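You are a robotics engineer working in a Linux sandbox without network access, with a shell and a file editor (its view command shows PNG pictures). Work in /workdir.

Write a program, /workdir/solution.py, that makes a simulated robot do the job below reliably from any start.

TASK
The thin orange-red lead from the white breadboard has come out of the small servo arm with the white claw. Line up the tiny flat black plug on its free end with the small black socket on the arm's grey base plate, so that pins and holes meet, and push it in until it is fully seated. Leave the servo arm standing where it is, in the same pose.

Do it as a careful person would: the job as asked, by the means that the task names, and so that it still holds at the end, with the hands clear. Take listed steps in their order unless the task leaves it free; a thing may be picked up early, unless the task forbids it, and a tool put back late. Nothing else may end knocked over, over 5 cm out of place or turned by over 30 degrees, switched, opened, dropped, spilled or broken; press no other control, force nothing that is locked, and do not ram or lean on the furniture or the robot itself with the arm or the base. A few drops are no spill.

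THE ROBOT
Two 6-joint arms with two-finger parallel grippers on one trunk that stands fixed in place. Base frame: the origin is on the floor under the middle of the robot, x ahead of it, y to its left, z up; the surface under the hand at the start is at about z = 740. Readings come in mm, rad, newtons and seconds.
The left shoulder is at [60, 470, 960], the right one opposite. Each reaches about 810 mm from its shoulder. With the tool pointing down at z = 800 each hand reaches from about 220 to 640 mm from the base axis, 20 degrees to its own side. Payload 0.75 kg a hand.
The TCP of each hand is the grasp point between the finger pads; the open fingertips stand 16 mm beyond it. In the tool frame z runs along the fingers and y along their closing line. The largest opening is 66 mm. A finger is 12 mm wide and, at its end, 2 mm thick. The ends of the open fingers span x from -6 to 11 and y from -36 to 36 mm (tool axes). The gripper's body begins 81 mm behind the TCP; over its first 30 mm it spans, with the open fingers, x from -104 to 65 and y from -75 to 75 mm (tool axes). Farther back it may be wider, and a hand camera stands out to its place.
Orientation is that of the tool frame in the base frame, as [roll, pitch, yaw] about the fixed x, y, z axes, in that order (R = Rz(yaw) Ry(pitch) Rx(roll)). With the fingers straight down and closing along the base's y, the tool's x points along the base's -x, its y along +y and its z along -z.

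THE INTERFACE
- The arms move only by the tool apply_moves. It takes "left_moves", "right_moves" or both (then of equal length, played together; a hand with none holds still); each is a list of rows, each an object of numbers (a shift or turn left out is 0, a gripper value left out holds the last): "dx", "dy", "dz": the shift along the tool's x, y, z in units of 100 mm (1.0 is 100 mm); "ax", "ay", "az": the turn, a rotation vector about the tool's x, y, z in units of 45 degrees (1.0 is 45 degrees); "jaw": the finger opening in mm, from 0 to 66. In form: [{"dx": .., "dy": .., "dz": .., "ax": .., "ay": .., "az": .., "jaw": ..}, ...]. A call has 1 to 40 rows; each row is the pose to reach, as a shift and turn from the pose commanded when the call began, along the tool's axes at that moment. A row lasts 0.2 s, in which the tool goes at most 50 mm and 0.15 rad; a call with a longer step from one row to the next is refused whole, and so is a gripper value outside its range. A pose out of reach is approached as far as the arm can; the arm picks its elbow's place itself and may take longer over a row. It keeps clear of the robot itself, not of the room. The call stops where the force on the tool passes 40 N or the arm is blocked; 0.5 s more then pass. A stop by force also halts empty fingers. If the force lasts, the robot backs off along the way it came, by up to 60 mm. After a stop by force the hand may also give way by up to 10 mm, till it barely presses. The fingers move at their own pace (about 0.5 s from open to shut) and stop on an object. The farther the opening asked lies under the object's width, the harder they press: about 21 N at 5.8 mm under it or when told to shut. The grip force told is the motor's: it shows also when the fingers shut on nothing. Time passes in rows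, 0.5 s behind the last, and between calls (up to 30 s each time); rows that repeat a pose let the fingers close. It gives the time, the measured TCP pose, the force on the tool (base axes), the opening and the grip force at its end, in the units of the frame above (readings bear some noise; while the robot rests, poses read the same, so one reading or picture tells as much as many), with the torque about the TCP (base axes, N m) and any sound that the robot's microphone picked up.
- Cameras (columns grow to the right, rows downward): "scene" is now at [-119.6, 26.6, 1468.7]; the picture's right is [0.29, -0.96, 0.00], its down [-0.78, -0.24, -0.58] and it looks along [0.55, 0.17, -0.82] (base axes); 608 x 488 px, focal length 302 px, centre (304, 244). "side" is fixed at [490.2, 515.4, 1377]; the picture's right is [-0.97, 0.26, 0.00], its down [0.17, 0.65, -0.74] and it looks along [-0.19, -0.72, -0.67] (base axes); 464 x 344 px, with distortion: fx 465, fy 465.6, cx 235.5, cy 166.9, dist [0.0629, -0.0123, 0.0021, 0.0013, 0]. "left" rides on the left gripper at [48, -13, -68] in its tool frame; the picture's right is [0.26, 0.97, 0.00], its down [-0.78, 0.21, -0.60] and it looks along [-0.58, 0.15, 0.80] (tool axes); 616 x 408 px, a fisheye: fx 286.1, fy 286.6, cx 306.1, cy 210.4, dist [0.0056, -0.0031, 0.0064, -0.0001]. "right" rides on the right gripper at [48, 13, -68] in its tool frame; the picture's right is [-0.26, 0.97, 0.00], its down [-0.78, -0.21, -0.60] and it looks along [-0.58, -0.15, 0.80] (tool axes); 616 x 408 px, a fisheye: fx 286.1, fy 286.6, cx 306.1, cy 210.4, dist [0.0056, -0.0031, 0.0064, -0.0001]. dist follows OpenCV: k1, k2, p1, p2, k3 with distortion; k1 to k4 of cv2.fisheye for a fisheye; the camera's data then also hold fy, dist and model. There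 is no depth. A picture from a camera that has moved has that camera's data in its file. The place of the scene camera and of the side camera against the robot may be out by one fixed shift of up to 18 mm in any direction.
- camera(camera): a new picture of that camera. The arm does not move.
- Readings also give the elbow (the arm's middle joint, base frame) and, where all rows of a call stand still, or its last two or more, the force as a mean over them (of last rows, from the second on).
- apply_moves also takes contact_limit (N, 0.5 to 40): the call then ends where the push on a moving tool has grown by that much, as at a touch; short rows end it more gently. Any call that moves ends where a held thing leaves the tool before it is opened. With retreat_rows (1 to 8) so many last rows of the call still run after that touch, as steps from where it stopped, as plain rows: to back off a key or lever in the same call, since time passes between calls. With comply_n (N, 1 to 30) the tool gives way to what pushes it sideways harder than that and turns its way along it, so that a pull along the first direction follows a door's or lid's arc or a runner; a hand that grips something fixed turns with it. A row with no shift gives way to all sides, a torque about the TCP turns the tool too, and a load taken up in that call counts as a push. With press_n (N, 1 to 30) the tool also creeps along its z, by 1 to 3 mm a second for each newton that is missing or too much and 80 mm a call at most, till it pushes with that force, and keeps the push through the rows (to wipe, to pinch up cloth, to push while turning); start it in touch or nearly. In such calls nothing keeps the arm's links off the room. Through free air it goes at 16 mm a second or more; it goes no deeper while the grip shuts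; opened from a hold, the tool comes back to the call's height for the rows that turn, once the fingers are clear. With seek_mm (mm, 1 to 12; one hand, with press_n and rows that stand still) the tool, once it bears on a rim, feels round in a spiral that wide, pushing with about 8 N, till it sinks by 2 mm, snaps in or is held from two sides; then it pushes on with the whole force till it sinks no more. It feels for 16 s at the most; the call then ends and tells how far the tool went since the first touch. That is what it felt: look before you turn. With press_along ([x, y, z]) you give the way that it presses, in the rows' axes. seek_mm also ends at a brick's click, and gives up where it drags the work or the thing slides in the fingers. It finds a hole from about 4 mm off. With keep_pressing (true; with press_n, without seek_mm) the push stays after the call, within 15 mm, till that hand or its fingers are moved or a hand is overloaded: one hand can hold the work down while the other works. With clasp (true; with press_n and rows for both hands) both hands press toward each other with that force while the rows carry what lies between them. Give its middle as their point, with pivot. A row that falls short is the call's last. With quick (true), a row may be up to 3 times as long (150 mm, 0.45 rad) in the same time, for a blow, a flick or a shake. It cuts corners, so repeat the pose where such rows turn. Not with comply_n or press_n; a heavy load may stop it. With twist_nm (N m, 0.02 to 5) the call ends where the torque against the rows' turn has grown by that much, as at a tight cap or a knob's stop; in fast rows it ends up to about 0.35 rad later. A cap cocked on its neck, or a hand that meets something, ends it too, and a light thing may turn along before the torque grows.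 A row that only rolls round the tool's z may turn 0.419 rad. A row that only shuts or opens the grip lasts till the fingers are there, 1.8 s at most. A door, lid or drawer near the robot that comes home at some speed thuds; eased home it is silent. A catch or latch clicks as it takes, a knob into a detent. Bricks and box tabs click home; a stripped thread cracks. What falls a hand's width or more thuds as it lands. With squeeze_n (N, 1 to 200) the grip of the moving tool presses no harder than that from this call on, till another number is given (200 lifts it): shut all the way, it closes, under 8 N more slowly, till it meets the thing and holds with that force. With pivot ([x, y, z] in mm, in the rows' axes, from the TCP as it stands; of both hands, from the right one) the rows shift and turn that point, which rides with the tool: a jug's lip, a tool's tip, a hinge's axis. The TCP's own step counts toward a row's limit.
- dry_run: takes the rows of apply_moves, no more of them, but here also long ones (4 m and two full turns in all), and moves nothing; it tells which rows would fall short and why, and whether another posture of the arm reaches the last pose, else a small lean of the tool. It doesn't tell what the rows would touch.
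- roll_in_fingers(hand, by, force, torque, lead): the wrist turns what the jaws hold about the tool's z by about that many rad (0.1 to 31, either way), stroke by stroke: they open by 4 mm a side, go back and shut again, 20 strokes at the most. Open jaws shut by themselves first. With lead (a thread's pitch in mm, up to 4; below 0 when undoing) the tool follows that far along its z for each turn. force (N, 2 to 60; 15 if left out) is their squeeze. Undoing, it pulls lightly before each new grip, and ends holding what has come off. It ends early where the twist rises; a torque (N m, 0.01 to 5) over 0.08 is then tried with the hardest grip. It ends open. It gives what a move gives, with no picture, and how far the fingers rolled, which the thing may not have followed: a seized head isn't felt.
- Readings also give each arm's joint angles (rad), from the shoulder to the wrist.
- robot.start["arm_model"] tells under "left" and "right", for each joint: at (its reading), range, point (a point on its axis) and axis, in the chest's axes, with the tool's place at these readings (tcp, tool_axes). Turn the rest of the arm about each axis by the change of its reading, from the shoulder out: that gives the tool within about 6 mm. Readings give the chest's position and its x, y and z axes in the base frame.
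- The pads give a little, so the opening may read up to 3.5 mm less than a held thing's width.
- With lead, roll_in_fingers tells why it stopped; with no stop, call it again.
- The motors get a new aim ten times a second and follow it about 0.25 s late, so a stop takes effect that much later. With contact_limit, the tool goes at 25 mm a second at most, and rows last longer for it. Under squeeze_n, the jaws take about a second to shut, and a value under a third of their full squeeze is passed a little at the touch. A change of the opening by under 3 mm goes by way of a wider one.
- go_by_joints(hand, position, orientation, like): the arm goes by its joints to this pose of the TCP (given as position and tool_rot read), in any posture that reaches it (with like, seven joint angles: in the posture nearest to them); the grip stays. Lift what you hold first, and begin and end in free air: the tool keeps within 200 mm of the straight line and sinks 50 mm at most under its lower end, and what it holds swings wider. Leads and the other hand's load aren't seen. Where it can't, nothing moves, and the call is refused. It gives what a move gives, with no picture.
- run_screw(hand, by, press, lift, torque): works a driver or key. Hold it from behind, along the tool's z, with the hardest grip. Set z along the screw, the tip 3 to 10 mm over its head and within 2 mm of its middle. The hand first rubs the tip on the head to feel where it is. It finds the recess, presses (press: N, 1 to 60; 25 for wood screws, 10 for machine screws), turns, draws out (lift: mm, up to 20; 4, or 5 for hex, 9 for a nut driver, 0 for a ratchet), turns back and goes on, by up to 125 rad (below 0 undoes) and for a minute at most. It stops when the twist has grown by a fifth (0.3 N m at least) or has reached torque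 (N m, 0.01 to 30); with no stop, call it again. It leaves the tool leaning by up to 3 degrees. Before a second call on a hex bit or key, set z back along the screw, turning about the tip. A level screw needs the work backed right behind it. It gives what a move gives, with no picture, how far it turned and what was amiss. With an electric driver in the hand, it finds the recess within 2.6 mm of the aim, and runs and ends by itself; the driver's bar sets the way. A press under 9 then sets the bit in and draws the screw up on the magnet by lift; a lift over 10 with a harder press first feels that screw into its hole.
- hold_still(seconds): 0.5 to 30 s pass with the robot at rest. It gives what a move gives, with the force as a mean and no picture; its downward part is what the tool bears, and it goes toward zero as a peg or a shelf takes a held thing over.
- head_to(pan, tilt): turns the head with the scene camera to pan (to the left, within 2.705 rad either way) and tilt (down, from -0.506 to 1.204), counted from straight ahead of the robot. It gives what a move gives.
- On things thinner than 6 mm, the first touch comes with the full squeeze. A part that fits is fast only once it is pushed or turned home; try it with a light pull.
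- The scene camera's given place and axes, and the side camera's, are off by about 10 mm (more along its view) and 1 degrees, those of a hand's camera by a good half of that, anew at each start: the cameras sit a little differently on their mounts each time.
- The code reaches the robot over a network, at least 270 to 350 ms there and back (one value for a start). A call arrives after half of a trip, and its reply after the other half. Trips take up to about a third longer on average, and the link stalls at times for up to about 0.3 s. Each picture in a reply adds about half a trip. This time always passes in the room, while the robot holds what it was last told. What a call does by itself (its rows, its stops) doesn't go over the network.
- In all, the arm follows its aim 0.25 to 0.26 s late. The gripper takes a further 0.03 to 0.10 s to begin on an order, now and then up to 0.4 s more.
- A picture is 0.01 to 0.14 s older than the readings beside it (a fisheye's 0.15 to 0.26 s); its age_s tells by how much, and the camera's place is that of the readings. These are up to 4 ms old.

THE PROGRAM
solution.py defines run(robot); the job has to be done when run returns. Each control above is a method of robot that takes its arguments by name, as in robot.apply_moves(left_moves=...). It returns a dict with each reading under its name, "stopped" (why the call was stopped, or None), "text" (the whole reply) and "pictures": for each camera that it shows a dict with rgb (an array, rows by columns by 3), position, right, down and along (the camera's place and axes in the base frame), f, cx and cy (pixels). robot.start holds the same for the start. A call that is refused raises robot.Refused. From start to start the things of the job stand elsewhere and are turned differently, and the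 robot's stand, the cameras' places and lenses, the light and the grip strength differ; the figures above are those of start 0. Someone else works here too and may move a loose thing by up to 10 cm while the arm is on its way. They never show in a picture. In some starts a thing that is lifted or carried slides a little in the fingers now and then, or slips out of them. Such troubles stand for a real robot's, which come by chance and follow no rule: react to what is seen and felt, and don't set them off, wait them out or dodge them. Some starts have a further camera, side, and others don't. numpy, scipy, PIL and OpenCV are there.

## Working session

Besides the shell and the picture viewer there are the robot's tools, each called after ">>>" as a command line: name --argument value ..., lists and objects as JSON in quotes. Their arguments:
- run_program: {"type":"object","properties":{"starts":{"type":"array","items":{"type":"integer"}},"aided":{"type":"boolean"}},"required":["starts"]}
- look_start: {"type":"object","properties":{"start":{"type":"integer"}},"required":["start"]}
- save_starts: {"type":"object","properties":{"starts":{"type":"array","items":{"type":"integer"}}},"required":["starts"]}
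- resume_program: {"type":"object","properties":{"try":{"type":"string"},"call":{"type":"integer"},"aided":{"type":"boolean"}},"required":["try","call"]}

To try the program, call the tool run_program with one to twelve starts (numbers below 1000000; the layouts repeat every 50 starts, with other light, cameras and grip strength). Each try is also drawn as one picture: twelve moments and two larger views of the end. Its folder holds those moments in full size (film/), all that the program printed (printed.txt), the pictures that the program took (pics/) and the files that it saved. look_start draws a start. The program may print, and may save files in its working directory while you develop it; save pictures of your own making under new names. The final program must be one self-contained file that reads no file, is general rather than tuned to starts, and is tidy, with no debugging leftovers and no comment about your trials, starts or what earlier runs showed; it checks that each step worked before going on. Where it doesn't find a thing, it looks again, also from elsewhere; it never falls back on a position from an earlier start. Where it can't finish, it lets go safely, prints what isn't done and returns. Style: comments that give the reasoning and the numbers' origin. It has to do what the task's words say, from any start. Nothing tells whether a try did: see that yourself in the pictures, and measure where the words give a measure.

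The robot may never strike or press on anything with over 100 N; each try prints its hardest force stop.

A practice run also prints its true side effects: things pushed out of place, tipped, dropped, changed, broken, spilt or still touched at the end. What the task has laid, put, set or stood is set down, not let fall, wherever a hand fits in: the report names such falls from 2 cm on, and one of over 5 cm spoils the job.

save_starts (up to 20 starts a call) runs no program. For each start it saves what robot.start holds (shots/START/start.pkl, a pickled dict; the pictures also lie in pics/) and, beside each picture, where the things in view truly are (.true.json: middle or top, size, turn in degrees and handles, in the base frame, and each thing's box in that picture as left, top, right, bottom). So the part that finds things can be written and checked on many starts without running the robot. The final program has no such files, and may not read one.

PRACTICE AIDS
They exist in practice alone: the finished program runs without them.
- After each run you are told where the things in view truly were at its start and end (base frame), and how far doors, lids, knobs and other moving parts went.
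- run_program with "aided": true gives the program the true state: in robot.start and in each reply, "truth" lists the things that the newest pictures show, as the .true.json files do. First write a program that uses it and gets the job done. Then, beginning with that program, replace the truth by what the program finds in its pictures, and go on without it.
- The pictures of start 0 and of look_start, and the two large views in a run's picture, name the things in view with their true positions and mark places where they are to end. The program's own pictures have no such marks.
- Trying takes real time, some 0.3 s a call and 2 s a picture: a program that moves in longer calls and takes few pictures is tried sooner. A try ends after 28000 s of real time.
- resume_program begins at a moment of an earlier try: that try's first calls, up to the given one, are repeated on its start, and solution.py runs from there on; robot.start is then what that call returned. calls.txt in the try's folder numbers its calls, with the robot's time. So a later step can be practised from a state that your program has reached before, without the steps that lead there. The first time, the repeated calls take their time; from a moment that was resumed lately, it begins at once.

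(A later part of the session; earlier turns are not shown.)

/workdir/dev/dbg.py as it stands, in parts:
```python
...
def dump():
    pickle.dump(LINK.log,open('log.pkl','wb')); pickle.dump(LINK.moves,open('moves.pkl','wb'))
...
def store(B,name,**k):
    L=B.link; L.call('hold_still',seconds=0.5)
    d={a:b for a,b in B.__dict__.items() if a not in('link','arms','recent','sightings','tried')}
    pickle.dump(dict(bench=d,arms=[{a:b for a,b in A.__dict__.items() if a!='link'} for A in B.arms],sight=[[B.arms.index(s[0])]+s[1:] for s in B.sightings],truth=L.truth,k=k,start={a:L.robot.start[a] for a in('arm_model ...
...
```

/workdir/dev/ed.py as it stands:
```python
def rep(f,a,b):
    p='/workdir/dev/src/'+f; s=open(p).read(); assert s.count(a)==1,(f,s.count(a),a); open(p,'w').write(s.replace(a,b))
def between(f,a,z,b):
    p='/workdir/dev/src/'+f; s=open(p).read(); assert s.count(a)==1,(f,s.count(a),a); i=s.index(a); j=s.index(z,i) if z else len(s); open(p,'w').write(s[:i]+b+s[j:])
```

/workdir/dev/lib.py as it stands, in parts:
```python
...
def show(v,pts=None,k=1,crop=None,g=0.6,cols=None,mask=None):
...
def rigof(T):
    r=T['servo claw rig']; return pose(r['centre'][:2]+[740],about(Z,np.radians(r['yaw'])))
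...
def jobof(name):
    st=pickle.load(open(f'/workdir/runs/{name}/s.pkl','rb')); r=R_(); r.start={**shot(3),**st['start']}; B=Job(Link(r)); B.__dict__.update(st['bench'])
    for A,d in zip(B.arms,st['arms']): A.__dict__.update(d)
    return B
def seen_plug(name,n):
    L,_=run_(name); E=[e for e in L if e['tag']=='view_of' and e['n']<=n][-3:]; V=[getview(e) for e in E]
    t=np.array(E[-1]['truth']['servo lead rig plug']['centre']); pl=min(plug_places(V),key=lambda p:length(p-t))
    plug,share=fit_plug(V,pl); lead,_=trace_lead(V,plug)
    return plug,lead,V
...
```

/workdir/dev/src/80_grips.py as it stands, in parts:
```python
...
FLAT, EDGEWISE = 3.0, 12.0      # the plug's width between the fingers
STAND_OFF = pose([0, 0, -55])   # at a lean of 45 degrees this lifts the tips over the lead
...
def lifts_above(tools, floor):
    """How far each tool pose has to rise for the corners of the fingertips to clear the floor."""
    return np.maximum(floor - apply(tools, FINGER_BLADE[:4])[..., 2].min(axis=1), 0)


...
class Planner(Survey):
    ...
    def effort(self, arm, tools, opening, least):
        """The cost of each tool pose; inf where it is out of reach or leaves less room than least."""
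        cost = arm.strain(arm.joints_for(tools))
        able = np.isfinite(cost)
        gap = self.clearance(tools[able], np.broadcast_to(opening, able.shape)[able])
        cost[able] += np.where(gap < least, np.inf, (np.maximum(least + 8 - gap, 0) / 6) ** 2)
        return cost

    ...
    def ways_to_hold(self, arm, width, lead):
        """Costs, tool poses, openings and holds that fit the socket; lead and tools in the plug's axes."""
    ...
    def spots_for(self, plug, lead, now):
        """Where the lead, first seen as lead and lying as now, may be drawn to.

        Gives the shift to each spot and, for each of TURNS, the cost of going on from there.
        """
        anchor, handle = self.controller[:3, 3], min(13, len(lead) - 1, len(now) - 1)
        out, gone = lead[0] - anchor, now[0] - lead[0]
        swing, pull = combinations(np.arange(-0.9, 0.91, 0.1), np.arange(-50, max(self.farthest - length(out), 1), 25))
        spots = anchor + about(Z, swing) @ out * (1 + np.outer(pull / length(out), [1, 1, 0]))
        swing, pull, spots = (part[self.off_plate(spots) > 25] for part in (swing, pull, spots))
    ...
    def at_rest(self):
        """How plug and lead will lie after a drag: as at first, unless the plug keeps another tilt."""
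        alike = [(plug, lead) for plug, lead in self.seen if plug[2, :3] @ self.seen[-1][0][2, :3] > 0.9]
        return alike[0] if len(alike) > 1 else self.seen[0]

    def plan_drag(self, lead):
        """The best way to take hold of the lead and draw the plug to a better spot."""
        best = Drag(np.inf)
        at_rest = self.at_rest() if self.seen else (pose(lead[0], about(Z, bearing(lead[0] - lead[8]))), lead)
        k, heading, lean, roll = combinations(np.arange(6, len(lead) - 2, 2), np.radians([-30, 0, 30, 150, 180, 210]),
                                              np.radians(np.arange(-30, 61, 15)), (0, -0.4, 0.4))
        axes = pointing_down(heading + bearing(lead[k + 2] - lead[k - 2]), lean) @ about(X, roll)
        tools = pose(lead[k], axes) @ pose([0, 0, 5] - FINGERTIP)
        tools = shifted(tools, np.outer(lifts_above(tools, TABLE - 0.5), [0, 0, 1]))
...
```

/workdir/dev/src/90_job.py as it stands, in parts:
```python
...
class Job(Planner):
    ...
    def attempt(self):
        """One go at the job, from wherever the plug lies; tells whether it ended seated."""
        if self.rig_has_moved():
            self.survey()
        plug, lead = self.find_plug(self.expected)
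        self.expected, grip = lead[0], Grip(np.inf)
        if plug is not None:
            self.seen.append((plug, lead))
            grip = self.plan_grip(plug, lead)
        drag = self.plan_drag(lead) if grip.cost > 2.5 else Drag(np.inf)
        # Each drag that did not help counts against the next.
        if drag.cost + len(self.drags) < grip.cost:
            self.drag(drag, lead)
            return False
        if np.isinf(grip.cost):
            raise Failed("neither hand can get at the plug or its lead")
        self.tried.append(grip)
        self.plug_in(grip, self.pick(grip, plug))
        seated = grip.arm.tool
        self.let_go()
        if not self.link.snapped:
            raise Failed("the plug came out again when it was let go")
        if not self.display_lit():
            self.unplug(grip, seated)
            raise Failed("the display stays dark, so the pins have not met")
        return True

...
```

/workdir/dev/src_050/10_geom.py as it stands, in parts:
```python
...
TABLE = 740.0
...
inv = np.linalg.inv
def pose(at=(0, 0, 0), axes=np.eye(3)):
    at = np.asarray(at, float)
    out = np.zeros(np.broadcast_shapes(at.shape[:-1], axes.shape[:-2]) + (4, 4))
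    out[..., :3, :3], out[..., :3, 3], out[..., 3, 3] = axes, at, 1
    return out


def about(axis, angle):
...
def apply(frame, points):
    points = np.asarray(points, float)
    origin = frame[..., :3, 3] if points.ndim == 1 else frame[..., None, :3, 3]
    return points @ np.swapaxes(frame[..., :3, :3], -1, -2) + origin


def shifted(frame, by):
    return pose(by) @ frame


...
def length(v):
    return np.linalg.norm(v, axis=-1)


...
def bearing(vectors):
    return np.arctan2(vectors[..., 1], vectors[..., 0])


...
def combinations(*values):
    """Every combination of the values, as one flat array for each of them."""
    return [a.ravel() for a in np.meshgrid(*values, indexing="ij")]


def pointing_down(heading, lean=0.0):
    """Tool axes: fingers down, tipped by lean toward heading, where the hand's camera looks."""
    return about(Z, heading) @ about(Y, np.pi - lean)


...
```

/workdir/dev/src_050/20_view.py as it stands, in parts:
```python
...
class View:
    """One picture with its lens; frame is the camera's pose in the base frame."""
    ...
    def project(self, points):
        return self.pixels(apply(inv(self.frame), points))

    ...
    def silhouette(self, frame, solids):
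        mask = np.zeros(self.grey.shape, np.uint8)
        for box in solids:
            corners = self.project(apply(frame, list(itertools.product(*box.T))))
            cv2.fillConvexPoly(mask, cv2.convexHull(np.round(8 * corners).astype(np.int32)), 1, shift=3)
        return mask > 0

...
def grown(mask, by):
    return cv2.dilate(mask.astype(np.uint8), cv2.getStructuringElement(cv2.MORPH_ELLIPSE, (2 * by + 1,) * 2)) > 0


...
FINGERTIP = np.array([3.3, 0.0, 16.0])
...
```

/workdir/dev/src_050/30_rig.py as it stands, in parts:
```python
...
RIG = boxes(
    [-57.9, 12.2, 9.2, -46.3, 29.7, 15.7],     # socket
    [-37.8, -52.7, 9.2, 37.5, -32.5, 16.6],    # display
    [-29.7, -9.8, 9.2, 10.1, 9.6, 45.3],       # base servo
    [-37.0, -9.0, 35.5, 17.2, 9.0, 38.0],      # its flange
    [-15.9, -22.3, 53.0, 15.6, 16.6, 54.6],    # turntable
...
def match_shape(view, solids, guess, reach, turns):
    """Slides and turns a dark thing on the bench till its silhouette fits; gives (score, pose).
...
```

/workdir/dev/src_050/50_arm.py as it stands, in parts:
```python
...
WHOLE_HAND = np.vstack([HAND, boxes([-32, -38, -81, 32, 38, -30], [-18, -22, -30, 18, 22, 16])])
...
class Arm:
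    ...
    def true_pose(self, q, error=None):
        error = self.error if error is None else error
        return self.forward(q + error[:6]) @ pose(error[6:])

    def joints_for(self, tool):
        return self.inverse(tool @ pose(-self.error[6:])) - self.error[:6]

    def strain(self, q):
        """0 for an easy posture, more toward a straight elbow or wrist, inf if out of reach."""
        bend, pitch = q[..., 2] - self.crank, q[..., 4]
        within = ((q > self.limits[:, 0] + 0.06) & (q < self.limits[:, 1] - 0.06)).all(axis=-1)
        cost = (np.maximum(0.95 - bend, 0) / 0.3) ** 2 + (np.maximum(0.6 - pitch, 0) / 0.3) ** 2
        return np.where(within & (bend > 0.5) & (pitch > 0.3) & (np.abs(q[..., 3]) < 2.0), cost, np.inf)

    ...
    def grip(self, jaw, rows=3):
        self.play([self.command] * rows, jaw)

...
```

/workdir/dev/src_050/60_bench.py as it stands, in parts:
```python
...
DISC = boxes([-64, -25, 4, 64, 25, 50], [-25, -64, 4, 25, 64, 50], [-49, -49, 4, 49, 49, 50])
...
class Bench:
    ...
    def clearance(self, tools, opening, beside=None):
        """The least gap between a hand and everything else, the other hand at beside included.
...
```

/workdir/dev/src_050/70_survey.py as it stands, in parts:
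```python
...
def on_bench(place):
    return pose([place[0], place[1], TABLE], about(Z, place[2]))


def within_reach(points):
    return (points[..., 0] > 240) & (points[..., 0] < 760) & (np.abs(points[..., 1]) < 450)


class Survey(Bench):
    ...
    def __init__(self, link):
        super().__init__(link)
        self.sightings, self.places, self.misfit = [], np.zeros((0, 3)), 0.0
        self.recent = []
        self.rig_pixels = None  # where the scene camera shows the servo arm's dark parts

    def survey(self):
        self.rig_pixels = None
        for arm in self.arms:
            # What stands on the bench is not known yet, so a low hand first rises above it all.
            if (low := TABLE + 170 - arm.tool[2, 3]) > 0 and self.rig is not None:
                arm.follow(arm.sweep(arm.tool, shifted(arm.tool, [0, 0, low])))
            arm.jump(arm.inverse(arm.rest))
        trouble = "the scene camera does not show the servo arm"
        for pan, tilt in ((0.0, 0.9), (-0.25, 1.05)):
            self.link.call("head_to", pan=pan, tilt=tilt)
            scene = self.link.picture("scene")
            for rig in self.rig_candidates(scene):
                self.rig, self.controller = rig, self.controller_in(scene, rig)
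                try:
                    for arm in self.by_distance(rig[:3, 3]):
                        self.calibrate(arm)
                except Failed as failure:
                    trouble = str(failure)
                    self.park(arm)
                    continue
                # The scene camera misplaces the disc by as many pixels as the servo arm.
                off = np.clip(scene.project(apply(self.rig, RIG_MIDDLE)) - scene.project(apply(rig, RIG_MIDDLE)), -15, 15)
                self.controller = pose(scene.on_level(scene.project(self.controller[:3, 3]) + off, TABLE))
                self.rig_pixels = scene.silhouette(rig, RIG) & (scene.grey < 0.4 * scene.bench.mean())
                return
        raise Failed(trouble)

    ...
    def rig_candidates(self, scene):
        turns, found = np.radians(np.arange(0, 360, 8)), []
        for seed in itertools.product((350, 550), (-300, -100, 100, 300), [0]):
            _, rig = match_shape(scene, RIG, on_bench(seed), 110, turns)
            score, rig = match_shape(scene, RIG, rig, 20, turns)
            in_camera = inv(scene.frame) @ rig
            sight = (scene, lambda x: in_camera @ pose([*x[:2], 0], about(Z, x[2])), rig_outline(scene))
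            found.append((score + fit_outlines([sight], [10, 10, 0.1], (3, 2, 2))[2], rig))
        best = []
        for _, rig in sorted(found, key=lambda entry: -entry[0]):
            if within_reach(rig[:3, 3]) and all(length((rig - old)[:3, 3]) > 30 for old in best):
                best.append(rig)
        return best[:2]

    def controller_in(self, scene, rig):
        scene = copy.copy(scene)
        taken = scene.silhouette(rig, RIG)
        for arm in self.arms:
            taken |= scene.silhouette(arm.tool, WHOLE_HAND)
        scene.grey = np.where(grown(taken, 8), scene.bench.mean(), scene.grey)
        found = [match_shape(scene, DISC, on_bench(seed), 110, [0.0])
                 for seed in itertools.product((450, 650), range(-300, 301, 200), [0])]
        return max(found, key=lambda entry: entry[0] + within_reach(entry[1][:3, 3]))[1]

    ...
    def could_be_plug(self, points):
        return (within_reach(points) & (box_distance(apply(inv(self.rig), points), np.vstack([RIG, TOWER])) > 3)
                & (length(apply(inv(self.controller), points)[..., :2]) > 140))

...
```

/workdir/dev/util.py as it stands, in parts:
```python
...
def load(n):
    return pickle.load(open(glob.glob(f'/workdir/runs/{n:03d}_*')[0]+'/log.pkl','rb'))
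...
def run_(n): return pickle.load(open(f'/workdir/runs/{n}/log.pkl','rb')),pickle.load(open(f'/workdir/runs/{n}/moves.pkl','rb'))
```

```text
truly, at the end (base frame, mm): servo lead rig plug middle [502.0, -89.0, 762.0], turned -149.0 degrees; servo claw rig middle [447.0, -98.0, 765.0], turned -149.0 degrees; claw thumb middle [339.0, -187.0, 828.0], turned to 17.5 degrees (shut 0.0, open 35.0); claw finger middle [318.0, -154.0, 828.0], turned to 17.5 degrees (shut 0.0, open 35.0); stripboard middle [525.0, -695.0, 748.0], turned -84.0 degrees; claw wrist middle [358.0, -145.0, 815.0], turned to 0.1 degrees (shut -75.0, open 75.0); crocodile clip middle [600.0, 262.0, 800.0], turned -142.0 degrees; roll wire middle [603.0, 266.0, 793.0]; pan wire middle [605.0, 265.0, 794.0]; pan knob middle [524.0, 219.0, 769.0], turned to 0.0 degrees (shut -150.0, open 150.0); claw boom middle [402.0, -115.0, 826.0], turned to -0.1 degrees (shut -25.0, open 50.0); claw wire middle [616.0, 244.0, 798.0]; test cube middle [700.0, -435.0, 748.0], turned -78.0 degrees; pliers middle [607.0, -716.0, 748.0], turned -94.0 degrees; roll knob middle [544.0, 194.0, 769.0], turned to 0.0 degrees (shut -150.0, open 150.0); claw turntable middle [445.0, -95.0, 815.0], turned to 0.0 degrees (shut -75.0, open 75.0)
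truly, parts that move: claw thumb turns from 0 (shut) to 35 (open) degrees: 17.5 at the start, 17.5 to 17.5 on the way, 17.5 at the end; claw finger turns from 0 (shut) to 35 (open) degrees: 17.5 at the start, 17.5 to 17.5 on the way, 17.5 at the end; claw wrist turns from -75 (shut) to 75 (open) degrees: 0 at the start, 0 to 0.1 on the way, 0.1 at the end; claw boom turns from -25 (shut) to 50 (open) degrees: -0 at the start, -0.1 to -0 on the way, -0.1 at the end; claw turntable turns from -75 (shut) to 75 (open) degrees: -0 at the start, -0 to -0 on the way, 0 at the end; pan knob turns from -150 (shut) to 150 (open) degrees: 0 at the start, 0 to 0 on the way, 0 at the end; roll knob turns from -150 (shut) to 150 (open) degrees: -0 at the start, -0 to -0 on the way, 0 at the end; tilt knob turns from -150 (shut) to 150 (open) degrees: -50 at the start, -50 to -50 on the way, -50 at the end
stored s.pkl 29
[40] [346.7 -26.1 745.2] yaw -38 tilt 22 46 grip 3.3 right w3 lean 1 open 14
  [66] ['stopped in row 3 (right hand): the force on the tool passed its limit at 40 N (the readings are from after the stop); the commanded pose is now the measured one']
  [74] ['heard: snap']
ins 0 0 0 [ 0.2 -0.2 -1.   0.1 -0.1 -0.1] 2.1
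END 95 209.6 TRUE [502.0, -89.0, 762.0] inrig [-51.8  20.6  22. ] yaw -149.0 tilt 0

start 318: the program ran to its end; ended at 529 s after 122 calls; force stops 0; side effects: none; picture: runs/053_start318/film.png
truly, at the start (base frame, mm): servo claw rig middle [484.0, -141.0, 765.0], turned -49.0 degrees; claw boom middle [507.0, -182.0, 826.0], turned to -0.0 degrees (shut -25.0, open 50.0); claw turntable middle [481.0, -143.0, 815.0], turned to -0.0 degrees (shut -75.0, open 75.0); claw wrist middle [545.0, -221.0, 815.0], turned to 0.0 degrees (shut -75.0, open 75.0); claw finger middle [559.0, -259.0, 828.0], turned to 17.5 degrees (shut 0.0, open 35.0); claw thumb middle [589.0, -233.0, 828.0], turned to 17.5 degrees (shut 0.0, open 35.0); pan knob middle [574.0, 269.0, 769.0], turned to 0.0 degrees (shut -150.0, open 150.0); roll knob middle [594.0, 244.0, 769.0], turned to -0.0 degrees (shut -150.0, open 150.0); tilt knob middle [613.0, 219.0, 769.0], turned to -50.0 degrees (shut -150.0, open 150.0); knob board middle [622.0, 237.0, 760.0], turned -52.0 degrees; servo lead middle [633.0, 177.0, 763.0]; crocodile clip middle [650.0, 312.0, 800.0], turned -142.0 degrees; claw wire middle [666.0, 294.0, 798.0]; roll wire middle [653.0, 316.0, 793.0]; pan wire middle [655.0, 315.0, 794.0]
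truly, at the end (base frame, mm): servo lead rig plug middle [480.0, 31.0, 746.0], turned -28.0 degrees; servo claw rig middle [484.0, -141.0, 765.0], turned -49.0 degrees; claw finger middle [559.0, -259.0, 828.0], turned to 17.5 degrees (shut 0.0, open 35.0); claw wrist middle [545.0, -221.0, 815.0], turned to 0.0 degrees (shut -75.0, open 75.0); stripboard middle [575.0, -645.0, 748.0], turned -84.0 degrees; claw boom middle [507.0, -182.0, 826.0], turned to -0.0 degrees (shut -25.0, open 50.0); claw thumb middle [589.0, -233.0, 828.0], turned to 17.5 degrees (shut 0.0, open 35.0); crocodile clip middle [650.0, 312.0, 800.0], turned -142.0 degrees; roll wire middle [653.0, 316.0, 793.0]; pan wire middle [655.0, 315.0, 794.0]; claw turntable middle [481.0, -143.0, 815.0], turned to -0.0 degrees (shut -75.0, open 75.0); claw wire middle [666.0, 294.0, 798.0]; pliers middle [657.0, -666.0, 748.0], turned -94.0 degrees; knob board middle [622.0, 237.0, 760.0], turned -52.0 degrees; tilt wire middle [699.0, 280.0, 801.0]; weight disc middle [699.0, 313.0, 768.0], turned -102.0 degrees
truly, parts that move: claw boom turns from -25 (shut) to 50 (open) degrees: -0 at the start, -0 to -0 on the way, -0 at the end; claw turntable turns from -75 (shut) to 75 (open) degrees: -0 at the start, -0 to -0 on the way, -0 at the end; claw wrist turns from -75 (shut) to 75 (open) degrees: 0 at the start, 0 to 0 on the way, 0 at the end; claw finger turns from 0 (shut) to 35 (open) degrees: 17.5 at the start, 17.5 to 17.5 on the way, 17.5 at the end; claw thumb turns from 0 (shut) to 35 (open) degrees: 17.5 at the start, 17.5 to 17.5 on the way, 17.5 at the end; pan knob turns from -150 (shut) to 150 (open) degrees: 0 at the start, 0 to 0 on the way, 0 at the end; roll knob turns from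 -150 (shut) to 150 (open) degrees: -0 at the start, -0 to -0 on the way, -0 at the end; tilt knob turns from -150 (shut) to 150 (open) degrees: -50 at the start, -50 to -50 on the way, -50 at the end
stored s.pkl 29
[40] [484.9  33.8 746.6] yaw -28 tilt 2 46 grip none
[40] neither hand can get at the plug or its lead @attempt<run<run<<module>
[48] [485.6  33.8 746.1] yaw -27 tilt 2 46 grip none
[48] neither hand can get at the plug or its lead @attempt<run<run<<module>
[55] [485.2  34.6 745.5] yaw -27 tilt 2 46 grip none
[55] neither hand can get at the plug or its lead @attempt<run<run<<module>
[62] [485.   34.  746.6] yaw -28 tilt 2 46 grip none
[62] neither hand can get at the plug or its lead @attempt<run<run<<module>
[70] [485.4  33.6 746.6] yaw -27 tilt 1 46 grip none
[70] neither hand can get at the plug or its lead @attempt<run<run<<module>
[77] [485.2  34.4 745.3] yaw -27 tilt 2 46 grip none
[77] neither hand can get at the plug or its lead @attempt<run<run<<module>
[84] [485.6  34.  746.2] yaw -27 tilt 2 46 grip none
[84] neither hand can get at the plug or its lead @attempt<run<run<<module>
[91] [485.1  34.3 745.7] yaw -27 tilt 3 46 grip none
[91] neither hand can get at the plug or its lead @attempt<run<run<<module>
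[98] [485.   33.8 746.7] yaw -27 tilt 2 46 grip none
[98] neither hand can get at the plug or its lead @attempt<run<run<<module>
[106] [485.7  33.8 746. ] yaw -28 tilt 2 46 grip none
[106] neither hand can get at the plug or its lead @attempt<run<run<<module>
[113] [485.2  33.9 745.7] yaw -27 tilt 2 46 grip none
[113] neither hand can get at the plug or its lead @attempt<run<run<<module>
[121] [485.5  33.7 746.2] yaw -28 tilt 2 46 grip none
[121] neither hand can get at the plug or its lead @attempt<run<run<<module>
Not done: the plug is not in its socket.
END 122 528.5 TRUE [480.0, 31.0, 746.0] inrig [-132.4  109.8    6. ] yaw -28.0 tilt 0

start 319: the program ran to its end; ended at 293 s after 135 calls; force stops 0; side effects: none; picture: runs/053_start319/film.png
truly, at the start (base frame, mm): servo lead rig plug middle [457.0, 115.0, 746.0], turned 85.0 degrees; servo claw rig middle [405.0, -70.0, 765.0], turned -175.0 degrees; claw thumb middle [269.0, -102.0, 828.0], turned to 17.5 degrees (shut 0.0, open 35.0); claw finger middle [265.0, -62.0, 828.0], turned to 17.5 degrees (shut 0.0, open 35.0); claw wrist middle [305.0, -72.0, 815.0], turned to 0.0 degrees (shut -75.0, open 75.0); claw boom middle [358.0, -65.0, 826.0], turned to -0.0 degrees (shut -25.0, open 50.0); claw turntable middle [405.0, -66.0, 815.0], turned to -0.0 degrees (shut -75.0, open 75.0); knob board middle [572.0, 237.0, 760.0], turned -52.0 degrees; crocodile clip middle [600.0, 312.0, 800.0], turned -142.0 degrees; claw wire middle [616.0, 294.0, 798.0]; roll wire middle [603.0, 316.0, 793.0]; pan wire middle [605.0, 315.0, 794.0]; tilt wire middle [649.0, 280.0, 801.0]; crocodile clip middle [659.0, 238.0, 793.0], turned -142.0 degrees; servo lead middle [627.0, 175.0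, 758.0]; weight disc middle [649.0, 313.0, 768.0], turned -102.0 degrees
truly, at the end (base frame, mm): servo lead rig plug middle [459.0, -87.0, 762.0], turned -175.0 degrees; servo claw rig middle [405.0, -70.0, 765.0], turned -175.0 degrees; stripboard middle [525.0, -645.0, 748.0], turned -84.0 degrees; pliers middle [607.0, -666.0, 748.0], turned -94.0 degrees; weight disc middle [648.0, 313.0, 768.0], turned -102.0 degrees; knob board middle [572.0, 237.0, 760.0], turned -52.0 degrees; breadboard middle [684.0, 321.0, 806.0], turned -142.0 degrees; fibreboard base plate middle [682.0, 400.0, 742.0], turned -113.0 degrees; test cube middle [700.0, -385.0, 748.0], turned -78.0 degrees; claw thumb middle [268.0, -102.0, 828.0], turned to 17.5 degrees (shut 0.0, open 35.0); screw dish middle [730.0, -460.0, 753.0], turned -90.0 degrees; claw boom middle [358.0, -65.0, 826.0], turned to -0.1 degrees (shut -25.0, open 50.0); claw turntable middle [405.0, -67.0, 815.0], turned to 0.0 degrees (shut -75.0, open 75.0); claw wrist middle [305.0, -72.0, 815.0], turned to 0.0 degrees (shut -75.0, open 75.0)
truly, parts that move: claw thumb turns from 0 (shut) to 35 (open) degrees: 17.5 at the start, 17.5 to 17.5 on the way, 17.5 at the end; claw finger turns from 0 (shut) to 35 (open) degrees: 17.5 at the start, 17.5 to 17.5 on the way, 17.5 at the end; claw wrist turns from -75 (shut) to 75 (open) degrees: 0 at the start, 0 to 0 on the way, 0 at the end; claw boom turns from -25 (shut) to 50 (open) degrees: -0 at the start, -0.1 to -0 on the way, -0.1 at the end; claw turntable turns from -75 (shut) to 75 (open) degrees: -0 at the start, -0 to -0 on the way, 0 at the end; pan knob turns from -150 (shut) to 150 (open) degrees: 0 at the start, 0 to 0 on the way, 0 at the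 end; roll knob turns from -150 (shut) to 150 (open) degrees: -0 at the start, -0 to -0 on the way, -0 at the end; claw knob turns from -150 (shut) to 150 (open) degrees: 0 at the start, 0 to 0 on the way, 0 at the end
stored s.pkl 34
[44] [454.6 115.7 745.3] yaw 85 tilt 0 46 grip 4.8 right w3 lean 38 open 19
aim [0. 0. 0.] 1.0
lead 0.9 1.0
dragged 3.47 left [-58.9 -12.3] 25.0
[80] [382.8  92.8 745.8] yaw 113 tilt 2 45 grip 0.4 right w3 lean 44 open 11
slack 11.97
  [115] ['heard: snap']
ins 0 -0.7 0 [-0.1 -0.1 -0.1 -0.1 -0.  -0.1] 2.1
END 135 292.5 TRUE [459.0, -87.0, 762.0] inrig [-52.3  21.6  22. ] yaw -175.0 tilt 0
```

```bash
cd /workdir/dev; grep -H "grip\|dragged" ../runs/0[34]*_start{18,68,118,168}/printed.txt 2>/dev/null | cut -c9-140; cat > t_s2.py <<'E'
from lib import *
name='053_start318'; B=jobof(name)
plug,lead,V=seen_plug(name,40); B.seen.append((plug,lead))
print(B.controller[:3,3],[a.shoulder for a in B.arms],[np.degrees(a.error[:6]).round(1) for a in B.arms], B.farthest)
print(lead[::4].round())
for arm,w in itertools.product(B.arms,(EDGEWISE,FLAT)):
    c,t,o,h=B.ways_to_hold(arm,w,apply(inv(plug),lead)); print(arm.hand,w,len(c),c.min(initial=99), np.isfinite(arm.strain(arm.joints_for(plug@t))).sum())
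k, heading, lean, roll = combinations(np.arange(6, len(lead) - 2, 2), np.radians([-30, 0, 30, 150, 180, 210]),np.radians(np.arange(-30, 61, 15)), (0, -0.4, 0.4))
axes = pointing_down(heading + bearing(lead[k + 2] - lead[k - 2]), lean) @ about(X, roll)
tools = pose(lead[k], axes) @ pose([0, 0, 5] - FINGERTIP)
tools = shifted(tools, np.outer(lifts_above(tools, TABLE - 0.5), [0, 0, 1]))
for arm in B.arms:
    e=B.effort(arm, np.array([tools, tools @ STAND_OFF]), 16, 9.0).max(axis=0); print(arm.hand,np.isfinite(arm.strain(arm.joints_for(tools))).sum(),np.isfinite(e).sum(),e.min())
s,o=B.spots_for(plug,lead,lead); print(len(s),o.min())
E
python t_s2.py
```

```text
036_start68/printed.txt:[39] [486.3  34.1 746.6] yaw -27 tilt 2 46 grip 2.6 left w12 lean 38 open 28
[544.74 202.32 740.  ] [array([ 60.1, 470.2, 960. ]), array([  60.1, -469.8,  960. ])] [array([-0.7, -0.3,  0.1,  1.4, -0.7,  2.8]), array([-1.4,  0.3, -0.8,  4.9, -0.8,  0.2])] 440.0
[[485.  34. 753.]
 [480.  39. 767.]
 [471.  50. 769.]
 [468.  63. 760.]
 [473.  74. 751.]
 [484.  85. 746.]
 [497.  94. 745.]
 [511. 101. 745.]
 [525. 108. 743.]
 [539. 117. 742.]
 [551. 126. 740.]
 [564. 136. 738.]]
left 12.0 204 1.9859100147004984 135
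left 3.0 0 99.0 0
right 12.0 465 0.7216637930361889 0
right 3.0 4707 2.391333691574271 1071
left 944 0 inf
right 131 0 inf
216 1.5310349577915214
```

```bash
cd /workdir/dev; sed -n '/^def match_shape/,/^def /p' src/30_rig.py; sed -n '/^class View/,/def project/p' src/20_view.py; ls t_*.py | tr '\n' ' '; python - <<'E'
from lib import *
L,M=run_('053_start318'); e=[e for e in L if e['cam']=='scene'][0]; v=View(e['pic'])
cv2.imwrite('/tmp/a.png',show(v,[v.project(np.array(p)) for p in([545,202,760.],[699,313,768.])],k=2.5,crop=(60,100,460,320),g=0.8))
E
```

```text
def match_shape(view, solids, guess, reach, turns):
    """Slides and turns a dark thing on the bench till its silhouette fits; gives (score, pose).

    The score is the dark share of the silhouette less that of a rim round it.
    """
    dark = np.clip((0.55 - view.grey / view.bench.mean()) / 0.2, 0, 1).astype(np.float32)
    dark[view.free == 0] = 0.4
    middle = solids.mean(axis=(0, 1))
    centre = apply(guess, middle)
    scale = view.focal[0] / length(centre - view.frame[:3, 3])
    span = int(reach * scale) + 1
    dark = np.pad(dark, span, constant_values=0.4)
    best = (-1.0, guess)
    for angle in turns:
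        turned = guess @ pose(middle, about(Z, angle)) @ pose(-middle)
        inside = view.silhouette(turned, solids)
        rim = grown(inside, int(10 * scale) + 1) & ~inside
        if not rim.any():
            continue
        x, y, w, h = cv2.boundingRect((rim | inside).astype(np.uint8))
        inside, rim = inside[y:y + h, x:x + w], rim[y:y + h, x:x + w]
        template = (inside / inside.sum() - rim / rim.sum()).astype(np.float32)
        scores = cv2.matchTemplate(dark[y:y + h + 2 * span, x:x + w + 2 * span], template, cv2.TM_CCORR)
        _, score, _, at = cv2.minMaxLoc(scores)
        if score > best[0]:
            best = (score, shifted(turned, view.on_level(view.project(centre) + at - span, centre[2]) - centre))
    return best
class View:
    """One picture with its lens; frame is the camera's pose in the base frame."""

    def __init__(self, picture):
        self.rgb = np.asarray(picture["rgb"], np.float32)
        self.grey = self.rgb.mean(axis=2)
        self.focal = np.array([picture["f"], picture.get("fy", picture["f"])])
        self.centre = np.array([picture["cx"], picture["cy"]])
        self.fisheye = picture.get("model") == "fisheye"
        self.dist = np.asarray(picture.get("dist", np.zeros(4)), float)
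        axes = np.stack([picture[k] for k in ("right", "down", "along")], axis=1)
        self.frame = pose(picture["position"], Rotation.from_matrix(axes).as_matrix())
        rows, cols = np.indices(self.grey.shape)
        self.free = np.ones(self.grey.shape, np.uint8)
        if self.fisheye:
            # The image circle ends 314 px from the centre.
            self.free[np.hypot(cols - self.centre[0], rows - self.centre[1]) > 305] = 0
        # The bench is the bright thing that fills most of each picture.
        lit = self.grey >= np.percentile(self.grey[self.free > 0], 60)
        self.bench = np.median(self.rgb[lit], axis=0)

    def orange(self):
        """0 to 1: how surely a pixel shows something thin and orange, whatever the colour cast."""
        red, green, blue = np.moveaxis(cv2.GaussianBlur(self.rgb, (0, 0), 0.7) / self.bench, 2, 0)
        warmth = (red - 0.4 * green - 0.6 * blue) / (red + 0.15)
        ridge = cv2.morphologyEx(np.maximum(warmth, 0), cv2.MORPH_TOPHAT, np.ones((15, 15)))
        return np.clip((ridge - 0.06) / 0.2, 0, 1) * self.free

    def black(self):
        """0 to 1: how surely a pixel shows something small and black; shadows are paler."""
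        around = cv2.morphologyEx(cv2.blur(self.grey, (3, 3)), cv2.MORPH_CLOSE, np.ones((51, 51)))
        dark = np.clip((0.65 - self.grey / (around + 1)) / 0.25, 0, 1)
        return dark * (1 - self.orange) * self.free

    def _stretch(self, angle):
        return np.polyval(np.r_[self.dist[3::-1], 1.0], angle * angle)

    def pixels(self, points):
        """Pixels of points given in the camera's axes."""
        xy = points[..., :2]
        if self.fisheye:
            r = np.linalg.norm(xy, axis=-1) + 1e-9
            angle = np.arctan2(r, points[..., 2])
            scale = angle * self._stretch(np.minimum(angle, 1.3)) / r
        else:
            scale = 1 / np.maximum(points[..., 2], 1.0)
        return xy * scale[..., None] * self.focal + self.centre

    def rays(self, pixels):
        """Unit rays, in the camera's axes."""
        xy = (np.asarray(pixels, float) - self.centre) / self.focal
        if not self.fisheye:
            return unit(np.concatenate([xy, np.ones_like(xy[..., :1])], axis=-1))
        bent = angle = np.linalg.norm(xy, axis=-1, keepdims=True) + 1e-9
        for _ in range(4):
            angle = bent / self._stretch(np.minimum(angle, 1.3))
        return np.concatenate([xy / bent * np.sin(angle), np.cos(angle)], axis=-1)

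    def project(self, points):
t_ctl.py t_dep.py t_drags.py t_far.py t_fit.py t_ins.py t_l7.py t_map.py t_pick.py t_plan.py t_plug.py t_route.py t_route2.py t_s1.py t_s2.py t_stop.py t_sv.py t_swing.py t_swing2.py t_trace.py t_v.py 
```

View /tmp/a.png

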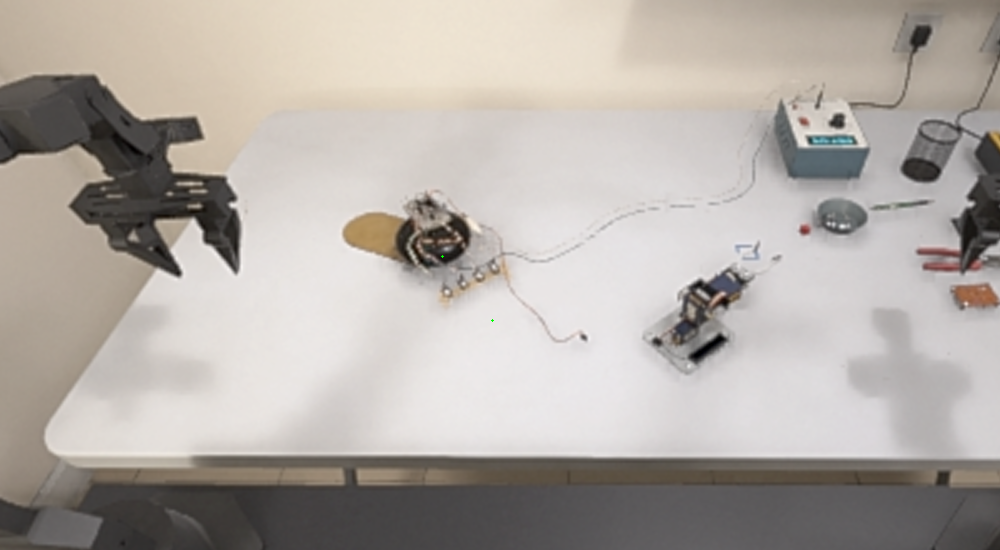

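```bash
cd /workdir/dev; cat t_ctl.py; cat > t_s3.py <<'E'
from lib import *
import glob,os
out=[]
for d in sorted(glob.glob('/workdir/runs/0[345]*_start*'))[::-1]:
    name=os.path.basename(d)
    if not os.path.exists(d+'/s.pkl') or not os.path.exists(d+'/log.pkl') or any(o[0].split('_')[1]==name.split('_')[1] for o in out): continue
    L=pickle.load(open(d+'/log.pkl','rb')); e=[e for e in L if e['cam']=='scene'][0]; T={}
    for x in L[::-1]: T.update(x['truth'])
    if 'weight disc' in T: out.append((name,e,T))
pickle.dump(out,open('/tmp/scenes.pkl','wb')); print(len(out))
E
python t_s3.py; cat > t_s4.py <<'E'
from lib import *
for name,e,T in pickle.load(open('/tmp/scenes.pkl','rb')):
    scene=View(e['pic']); B=jobof(name); B.link.state=e['state']
    rig=match_shape(scene,RIG,rigof(T),90,[0.])[1]
    taken = scene.silhouette(rig, RIG)
    for arm in B.arms: taken |= scene.silhouette(arm.tool, WHOLE_HAND)
    scene.grey = np.where(grown(taken, 8), scene.bench.mean(), scene.grey)
    found = [match_shape(scene, DISC, on_bench(seed), 110, [0.0]) for seed in itertools.product((450, 650,800), range(-300, 301, 200), [0])]
    t=np.array(T['weight disc']['centre'][:2]); good=[f for f in found if length(f[1][:2,3]-t)<130]; bad=[f for f in found if length(f[1][:2,3]-t)>170]
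    g=max(good,key=lambda f:f[0]); b=max(bad,key=lambda f:f[0])
    if g[0]<b[0]+0.2 or length(g[1][:2,3]-t)>60: print(name,t,round(g[0],2),(g[1][:2,3]-t).round(),'other',round(b[0],2),b[1][:2,3].round(),'rig',(rig-rigof(T))[:2,3].round())
E
python t_s4.py | head -50
```

```text
from lib import *
import os
R=[];ims=[];done=set()
for f in sorted(glob.glob('/workdir/runs/0[34]*/s.pkl'))[::-1]:
    name=f.split('/')[-2]; st=pickle.load(open(f,'rb'))
    if 'weight disc' not in st['truth'] or name[9:] in done or name<'036': continue
    done.add(name[9:]); B=jobof(name); true=np.array(st['truth']['weight disc']['centre'][:2])+(B.rig[:2,3]-st['truth']['servo claw rig']['centre'][:2])
    L,_=run_(name); sc=View(L[0]['pic']); assert L[0]['cam']=='scene'
    B.link.state=L[0]['state']; rig0=B.rig_candidates(sc)[0]; c0=B.controller_in(sc,rig0)
    mid=DISC.mean(axis=(0,1)); px=sc.project(apply(c0,mid))+sc.project(apply(B.rig,RIG_MIDDLE))-sc.project(apply(rig0,RIG_MIDDLE))
    c1=sc.on_level(px,TABLE+mid[2])
    F=[]
    for e in L:
        if e['tag']=='view_of' and e['n']<32:
            v=getview(e)
            if v.sees(v.project(apply(B.controller,box_skin(DISC[2],20)))).mean()>0.8:
                s,c=match_shape(v,DISC,B.controller,60,[0.]); F.append(c[:2,3])
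    c2=np.median(F,0) if F else c1[:2]
    R.append([B.controller[:2,3]-true,c0[:2,3]-true,c1[:2]-true,c2-true]); print(name,np.round(R[-1]).astype(int).tolist(),len(F))
R=np.array(R); print(R.mean(0),R.std(0))
66
053_start318 [699. 313.] 0.55 [63. 36.] other 0.25 [ 989. -451.] rig [38. 12.]
053_start317 [649. 263.] 0.49 [22. 44.] other 0.31 [ 948. -440.] rig [16. 30.]
053_start311 [649. 313.] 0.53 [11. 39.] other 0.37 [ 890. -425.] rig [-0. 34.]
051_start78 [598. 313.] 0.51 [13. 15.] other 0.33 [ 871. -424.] rig [8. 6.]
051_start74 [598. 363.] 0.52 [15. 25.] other 0.35 [ 887. -408.] rig [24. 17.]
051_start70 [599. 363.] 0.51 [41. 40.] other 0.46 [ 893. -417.] rig [30. 23.]
050_start30 [648. 363.] 0.55 [47. 19.] other 0.36 [ 948. -422.] rig [34.  4.]
050_start29 [599. 363.] 0.52 [-1. 54.] other 0.38 [ 861. -392.] rig [-4. 29.]
050_start20 [598. 363.] 0.53 [-16.  41.] other 0.42 [ 831. -371.] rig [-8. 35.]
049_start27 [649. 363.] 0.53 [-23.  10.] other 0.36 [ 882. -389.] rig [-4. 14.]
049_start26 [598. 363.] 0.54 [-13.  25.] other 0.37 [ 819. -408.] rig [-20.   9.]
048_start215 [649. 363.] 0.54 [ 6. 32.] other 0.37 [ 879. -378.] rig [ 0. 29.]
045_start207 [648. 363.] 0.54 [ 8. 13.] other 0.36 [ 887. -399.] rig [-0. 11.]
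038_start115 [649. 363.] 0.57 [-9. -8.] other 0.4 [ 878. -420.] rig [-16.  -5.]
036_start69 [649. 313.] 0.54 [-28.  32.] other 0.4 [ 887. -424.] rig [-10.  28.]
036_start55 [598. 313.] 0.51 [28. 16.] other 0.34 [ 897. -427.] rig [27. 11.]
033_start65 [649. 363.] 0.54 [-16.   2.] other 0.41 [ 905. -427.] rig [-9. -3.]
033_start62 [599. 313.] 0.52 [-7. 30.] other 0.36 [ 837. -415.] rig [-10.  20.]
033_start57 [649. 363.] 0.55 [11. -3.] other 0.43 [ 906. -420.] rig [11. -6.]
```

```bash
cd /workdir/dev; python - <<'E'
from ed import *
rep('70_survey.py','''def within_reach(points):
    return (points[..., 0] > 240) & (points[..., 0] < 760) & (np.abs(points[..., 1]) < 450)
''','''def beyond_reach(points):
    """How far points lie outside the part of the bench that the hands can work on."""
    return length(np.maximum(np.abs(points[..., :2] - [500, 0]) - [260, 450], 0))
''')
rep('70_survey.py','if within_reach(rig[:3, 3]) and','if not beyond_reach(rig[:3, 3]) and')
rep('70_survey.py','entry[0] + within_reach(entry[1][:3, 3]))[1]','entry[0] - beyond_reach(entry[1][:3, 3]) / 400)[1]')
rep('70_survey.py','return (within_reach(points) &','return ((beyond_reach(points) == 0) &')
between('80_grips.py','''        """How plug and lead will lie after a drag''','''    def plan_drag''','''        """How plug and lead will lie after a drag: as last seen, unless the plug had only just fallen."""
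        ups = np.array([plug[2, :3] for plug, _ in self.seen])
        return self.seen[np.flatnonzero(np.tril(ups @ ups.T, -1).max(axis=1) > 0.9).max(initial=0)]

''')
rep('80_grips.py','Where the lead, first seen as lead and lying as now,','Where the lead, at rest as lead and lying as now,')
rep('90_job.py','''        if np.isinf(grip.cost):
''','''        if np.isinf(grip.cost):
            self.rig_pixels = None  # the next attempt surveys the bench anew
''')
rep('70_survey.py','''        for pan, tilt in ((0.0, 0.9), (-0.25, 1.05)):
''','''        for pan, tilt in itertools.islice(self.gazes, 2):
''')
rep('70_survey.py','''        self.recent = []
''','''        self.recent = []
        self.gazes = itertools.cycle([(0.0, 0.9), (-0.25, 1.05), (0.2, 1.0)])  # of the head
''')
E
grep -n within_reach src/*.py; sed -i "s/'sightings','tried')/'sightings','tried','gazes')/" dbg.py
for r in 053_start302 053_start314 051_start70 053_start310 053_start308 053_start301; do echo $r; grep "held\|hover" ../runs/$r/detail.txt | head -5 | tail -3| cut -c1-170; done; python strip.py 053_start302:45-64 053_start314:50-64 053_start301:50-68 >/dev/null
```

```text
053_start302
60 held 11.3 [-0.35  0.09  0.7 ] [ 0.01 -0.13 -0.56] 0.8157894736842104
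60 held [409.3  47.2 756.5] yaw -84 tilt 5 TRUE [410.0, 55.0, 758.0] inrig [-126.3  -23.4   18. ] yaw -80.0 tilt 1
63 hover [-58.8  21.1  32.2] yaw 0 tilt 0 TRUE [432.0, -17.0, 775.0] inrig [-65.4  20.9  35. ] yaw -105.0 tilt 6
053_start314
60 held 11.4 [ 0.08 -0.   -0.17] [-0.04 -0.23 -0.05] 0.8421658986175116
60 held [402.4  20.5 764.9] yaw -90 tilt 4 TRUE [414.0, 20.0, 765.0] inrig [-131.9   24.9   25. ] yaw -89.0 tilt 2
64 hover [-59.5  20.5  28. ] yaw -0 tilt 0 TRUE [414.0, -52.0, 769.0] inrig [-60.   21.2  29. ] yaw -87.0 tilt 6
051_start70
62 held 11.3 [ 0.56 -0.13 -0.56] [-0.22 -0.51  1.49] 0.8947368421052632
62 held [343.7  -5.2 772.1] yaw 17 tilt 23 TRUE [341.0, -8.0, 771.0] inrig [-64.9  53.9  31. ] yaw 11.0 tilt 31
66 hover [-58.5  23.4  28.6] yaw -6 tilt 1 TRUE [360.0, -32.0, 769.0] inrig [-58.4  24.   29. ] yaw 21.0 tilt 8
053_start310
60 held 11.4 [-0.11  0.16  0.44] [-0.65 -0.81 -0.04] 0.7407407407407407
60 held [394.    2.6 768.6] yaw -11 tilt 1 TRUE [391.0, 1.0, 770.0] inrig [-65.4  42.8  30. ] yaw -14.0 tilt 2
64 hover [-58.6  22.4  29.4] yaw -0 tilt 0 TRUE [389.0, -21.0, 771.0] inrig [-60.8  21.1  31. ] yaw -19.0 tilt 2
053_start308
62 held 11.2 [ 0.15  0.   -0.22] [-0.67  1.27  0.87] 0.8818181818181818
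62 held [441.6  -9.1 767. ] yaw -81 tilt 8 TRUE [439.0, -12.0, 766.0] inrig [-71.8  26.5  26. ] yaw -81.0 tilt 8
66 hover [-59.   20.8  27.5] yaw 0 tilt 1 TRUE [440.0, -26.0, 767.0] inrig [-58.9  21.   27. ] yaw -63.0 tilt 1
053_start301
61 held 11.2 [ 0.17  0.11 -0.2 ] [-0.75 -0.74 -2.5 ] 0.9136029411764706
61 held [370.  -36.5 769.1] yaw -29 tilt 11 TRUE [366.0, -35.0, 769.0] inrig [-66.7  58.3  29. ] yaw -24.0 tilt 16
65 hover [-57.7  23.   31.3] yaw 0 tilt 0 TRUE [360.0, -71.0, 770.0] inrig [-58.8  22.6  30. ] yaw 45.0 tilt 3
```

View /tmp/a.png

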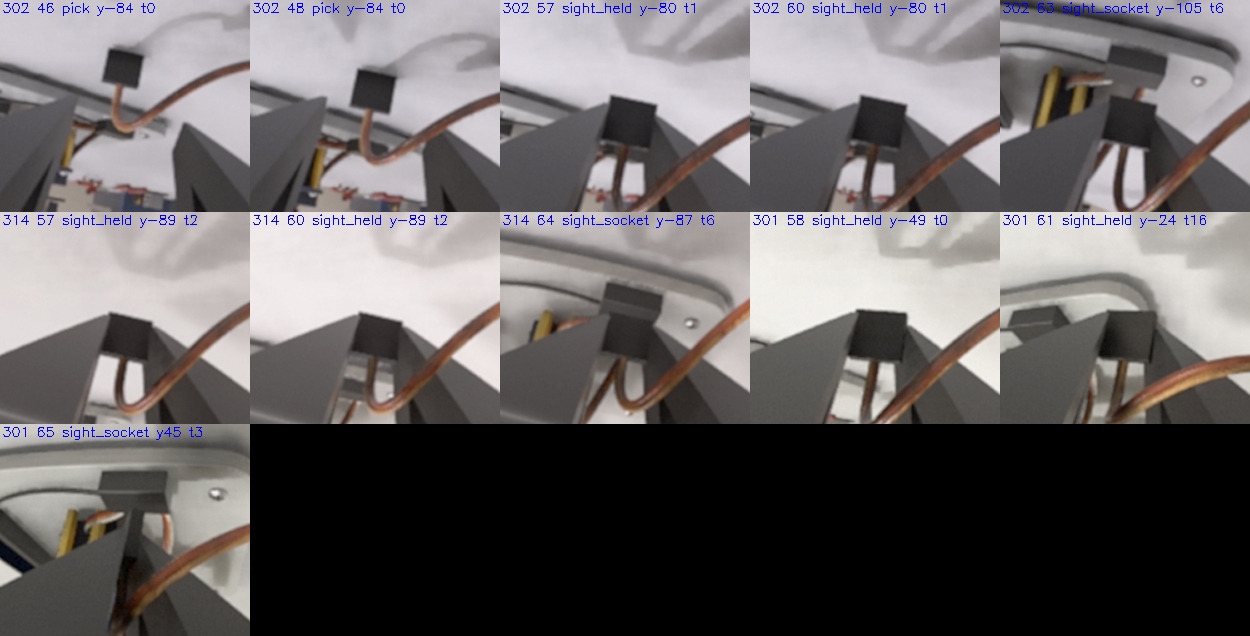

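```bash
cd /workdir/dev; python - <<'E'
from lib import *
L,M=run_('053_start317'); B=jobof('053_start317'); r=B.arms[1]
for m in M:
    if 58<=m['n']<=70:
        T=r.true_pose(m['q']); print(m['n'],m['tag'],len(m['c']),m['q'].round(2),'bend',(m['q'][2]-r.crank).round(2),np.round(m['F']),apply(inv(B.rig),apply(T,FINGERTIP)).round(),'gap',B.clearance(T,3.).round(1),m['truth']['servo claw rig']['yaw'])
E
grep "approach" ../runs/053_start302/detail.txt | cut -c1-120
```

```text
61 follow 28 [ 0.74  1.02  0.81 -0.06  1.2  -1.31] bend 0.61 [-24. -21.   1.] [-65.  22.  39.] gap 16.0 -148.0
63 follow 3 [ 0.77  1.12  0.65 -0.13  1.36 -1.35] bend 0.45 [-25. -25.   2.] [-57.  18.  28.] gap 11.4 -148.0
64 creep 1 [ 0.77  1.12  0.63 -0.13  1.38 -1.35] bend 0.43 [-26. -26.   2.] [-59.  18.  32.] gap 12.7 -148.0
68 play 2 [ 0.78  1.09  0.71 -0.13  1.33 -1.34] bend 0.51 [27. 26. -6.] [-52.  19.  26.] gap 6.3 -149.0
68 creep 1 [ 0.78  1.09  0.71 -0.13  1.33 -1.34] bend 0.51 [27. 26. -6.] [-52.  19.  26.] gap 6.3 -149.0
69 creep 1 [ 0.78  1.08  0.72 -0.13  1.32 -1.33] bend 0.53 [27. 26. -6.] [-52.  18.  26.] gap 5.8 -149.0
70 creep 1 [ 0.78  1.08  0.73 -0.13  1.31 -1.33] bend 0.54 [-17. -17.   3.] [-52.  17.  24.] gap 5.6 -149.0
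44 approach [-0.18  0.04 -0.92] [-3.42 -0.38  0.11] 0.9836065573770492
46 approach [-0.55 -0.29  0.22] [-3.   -0.29 -1.2 ] 0.9836065573770492
48 approach [-0.68 -0.49  0.32] [-3.11  0.14 -1.52] 0.9838709677419355
```

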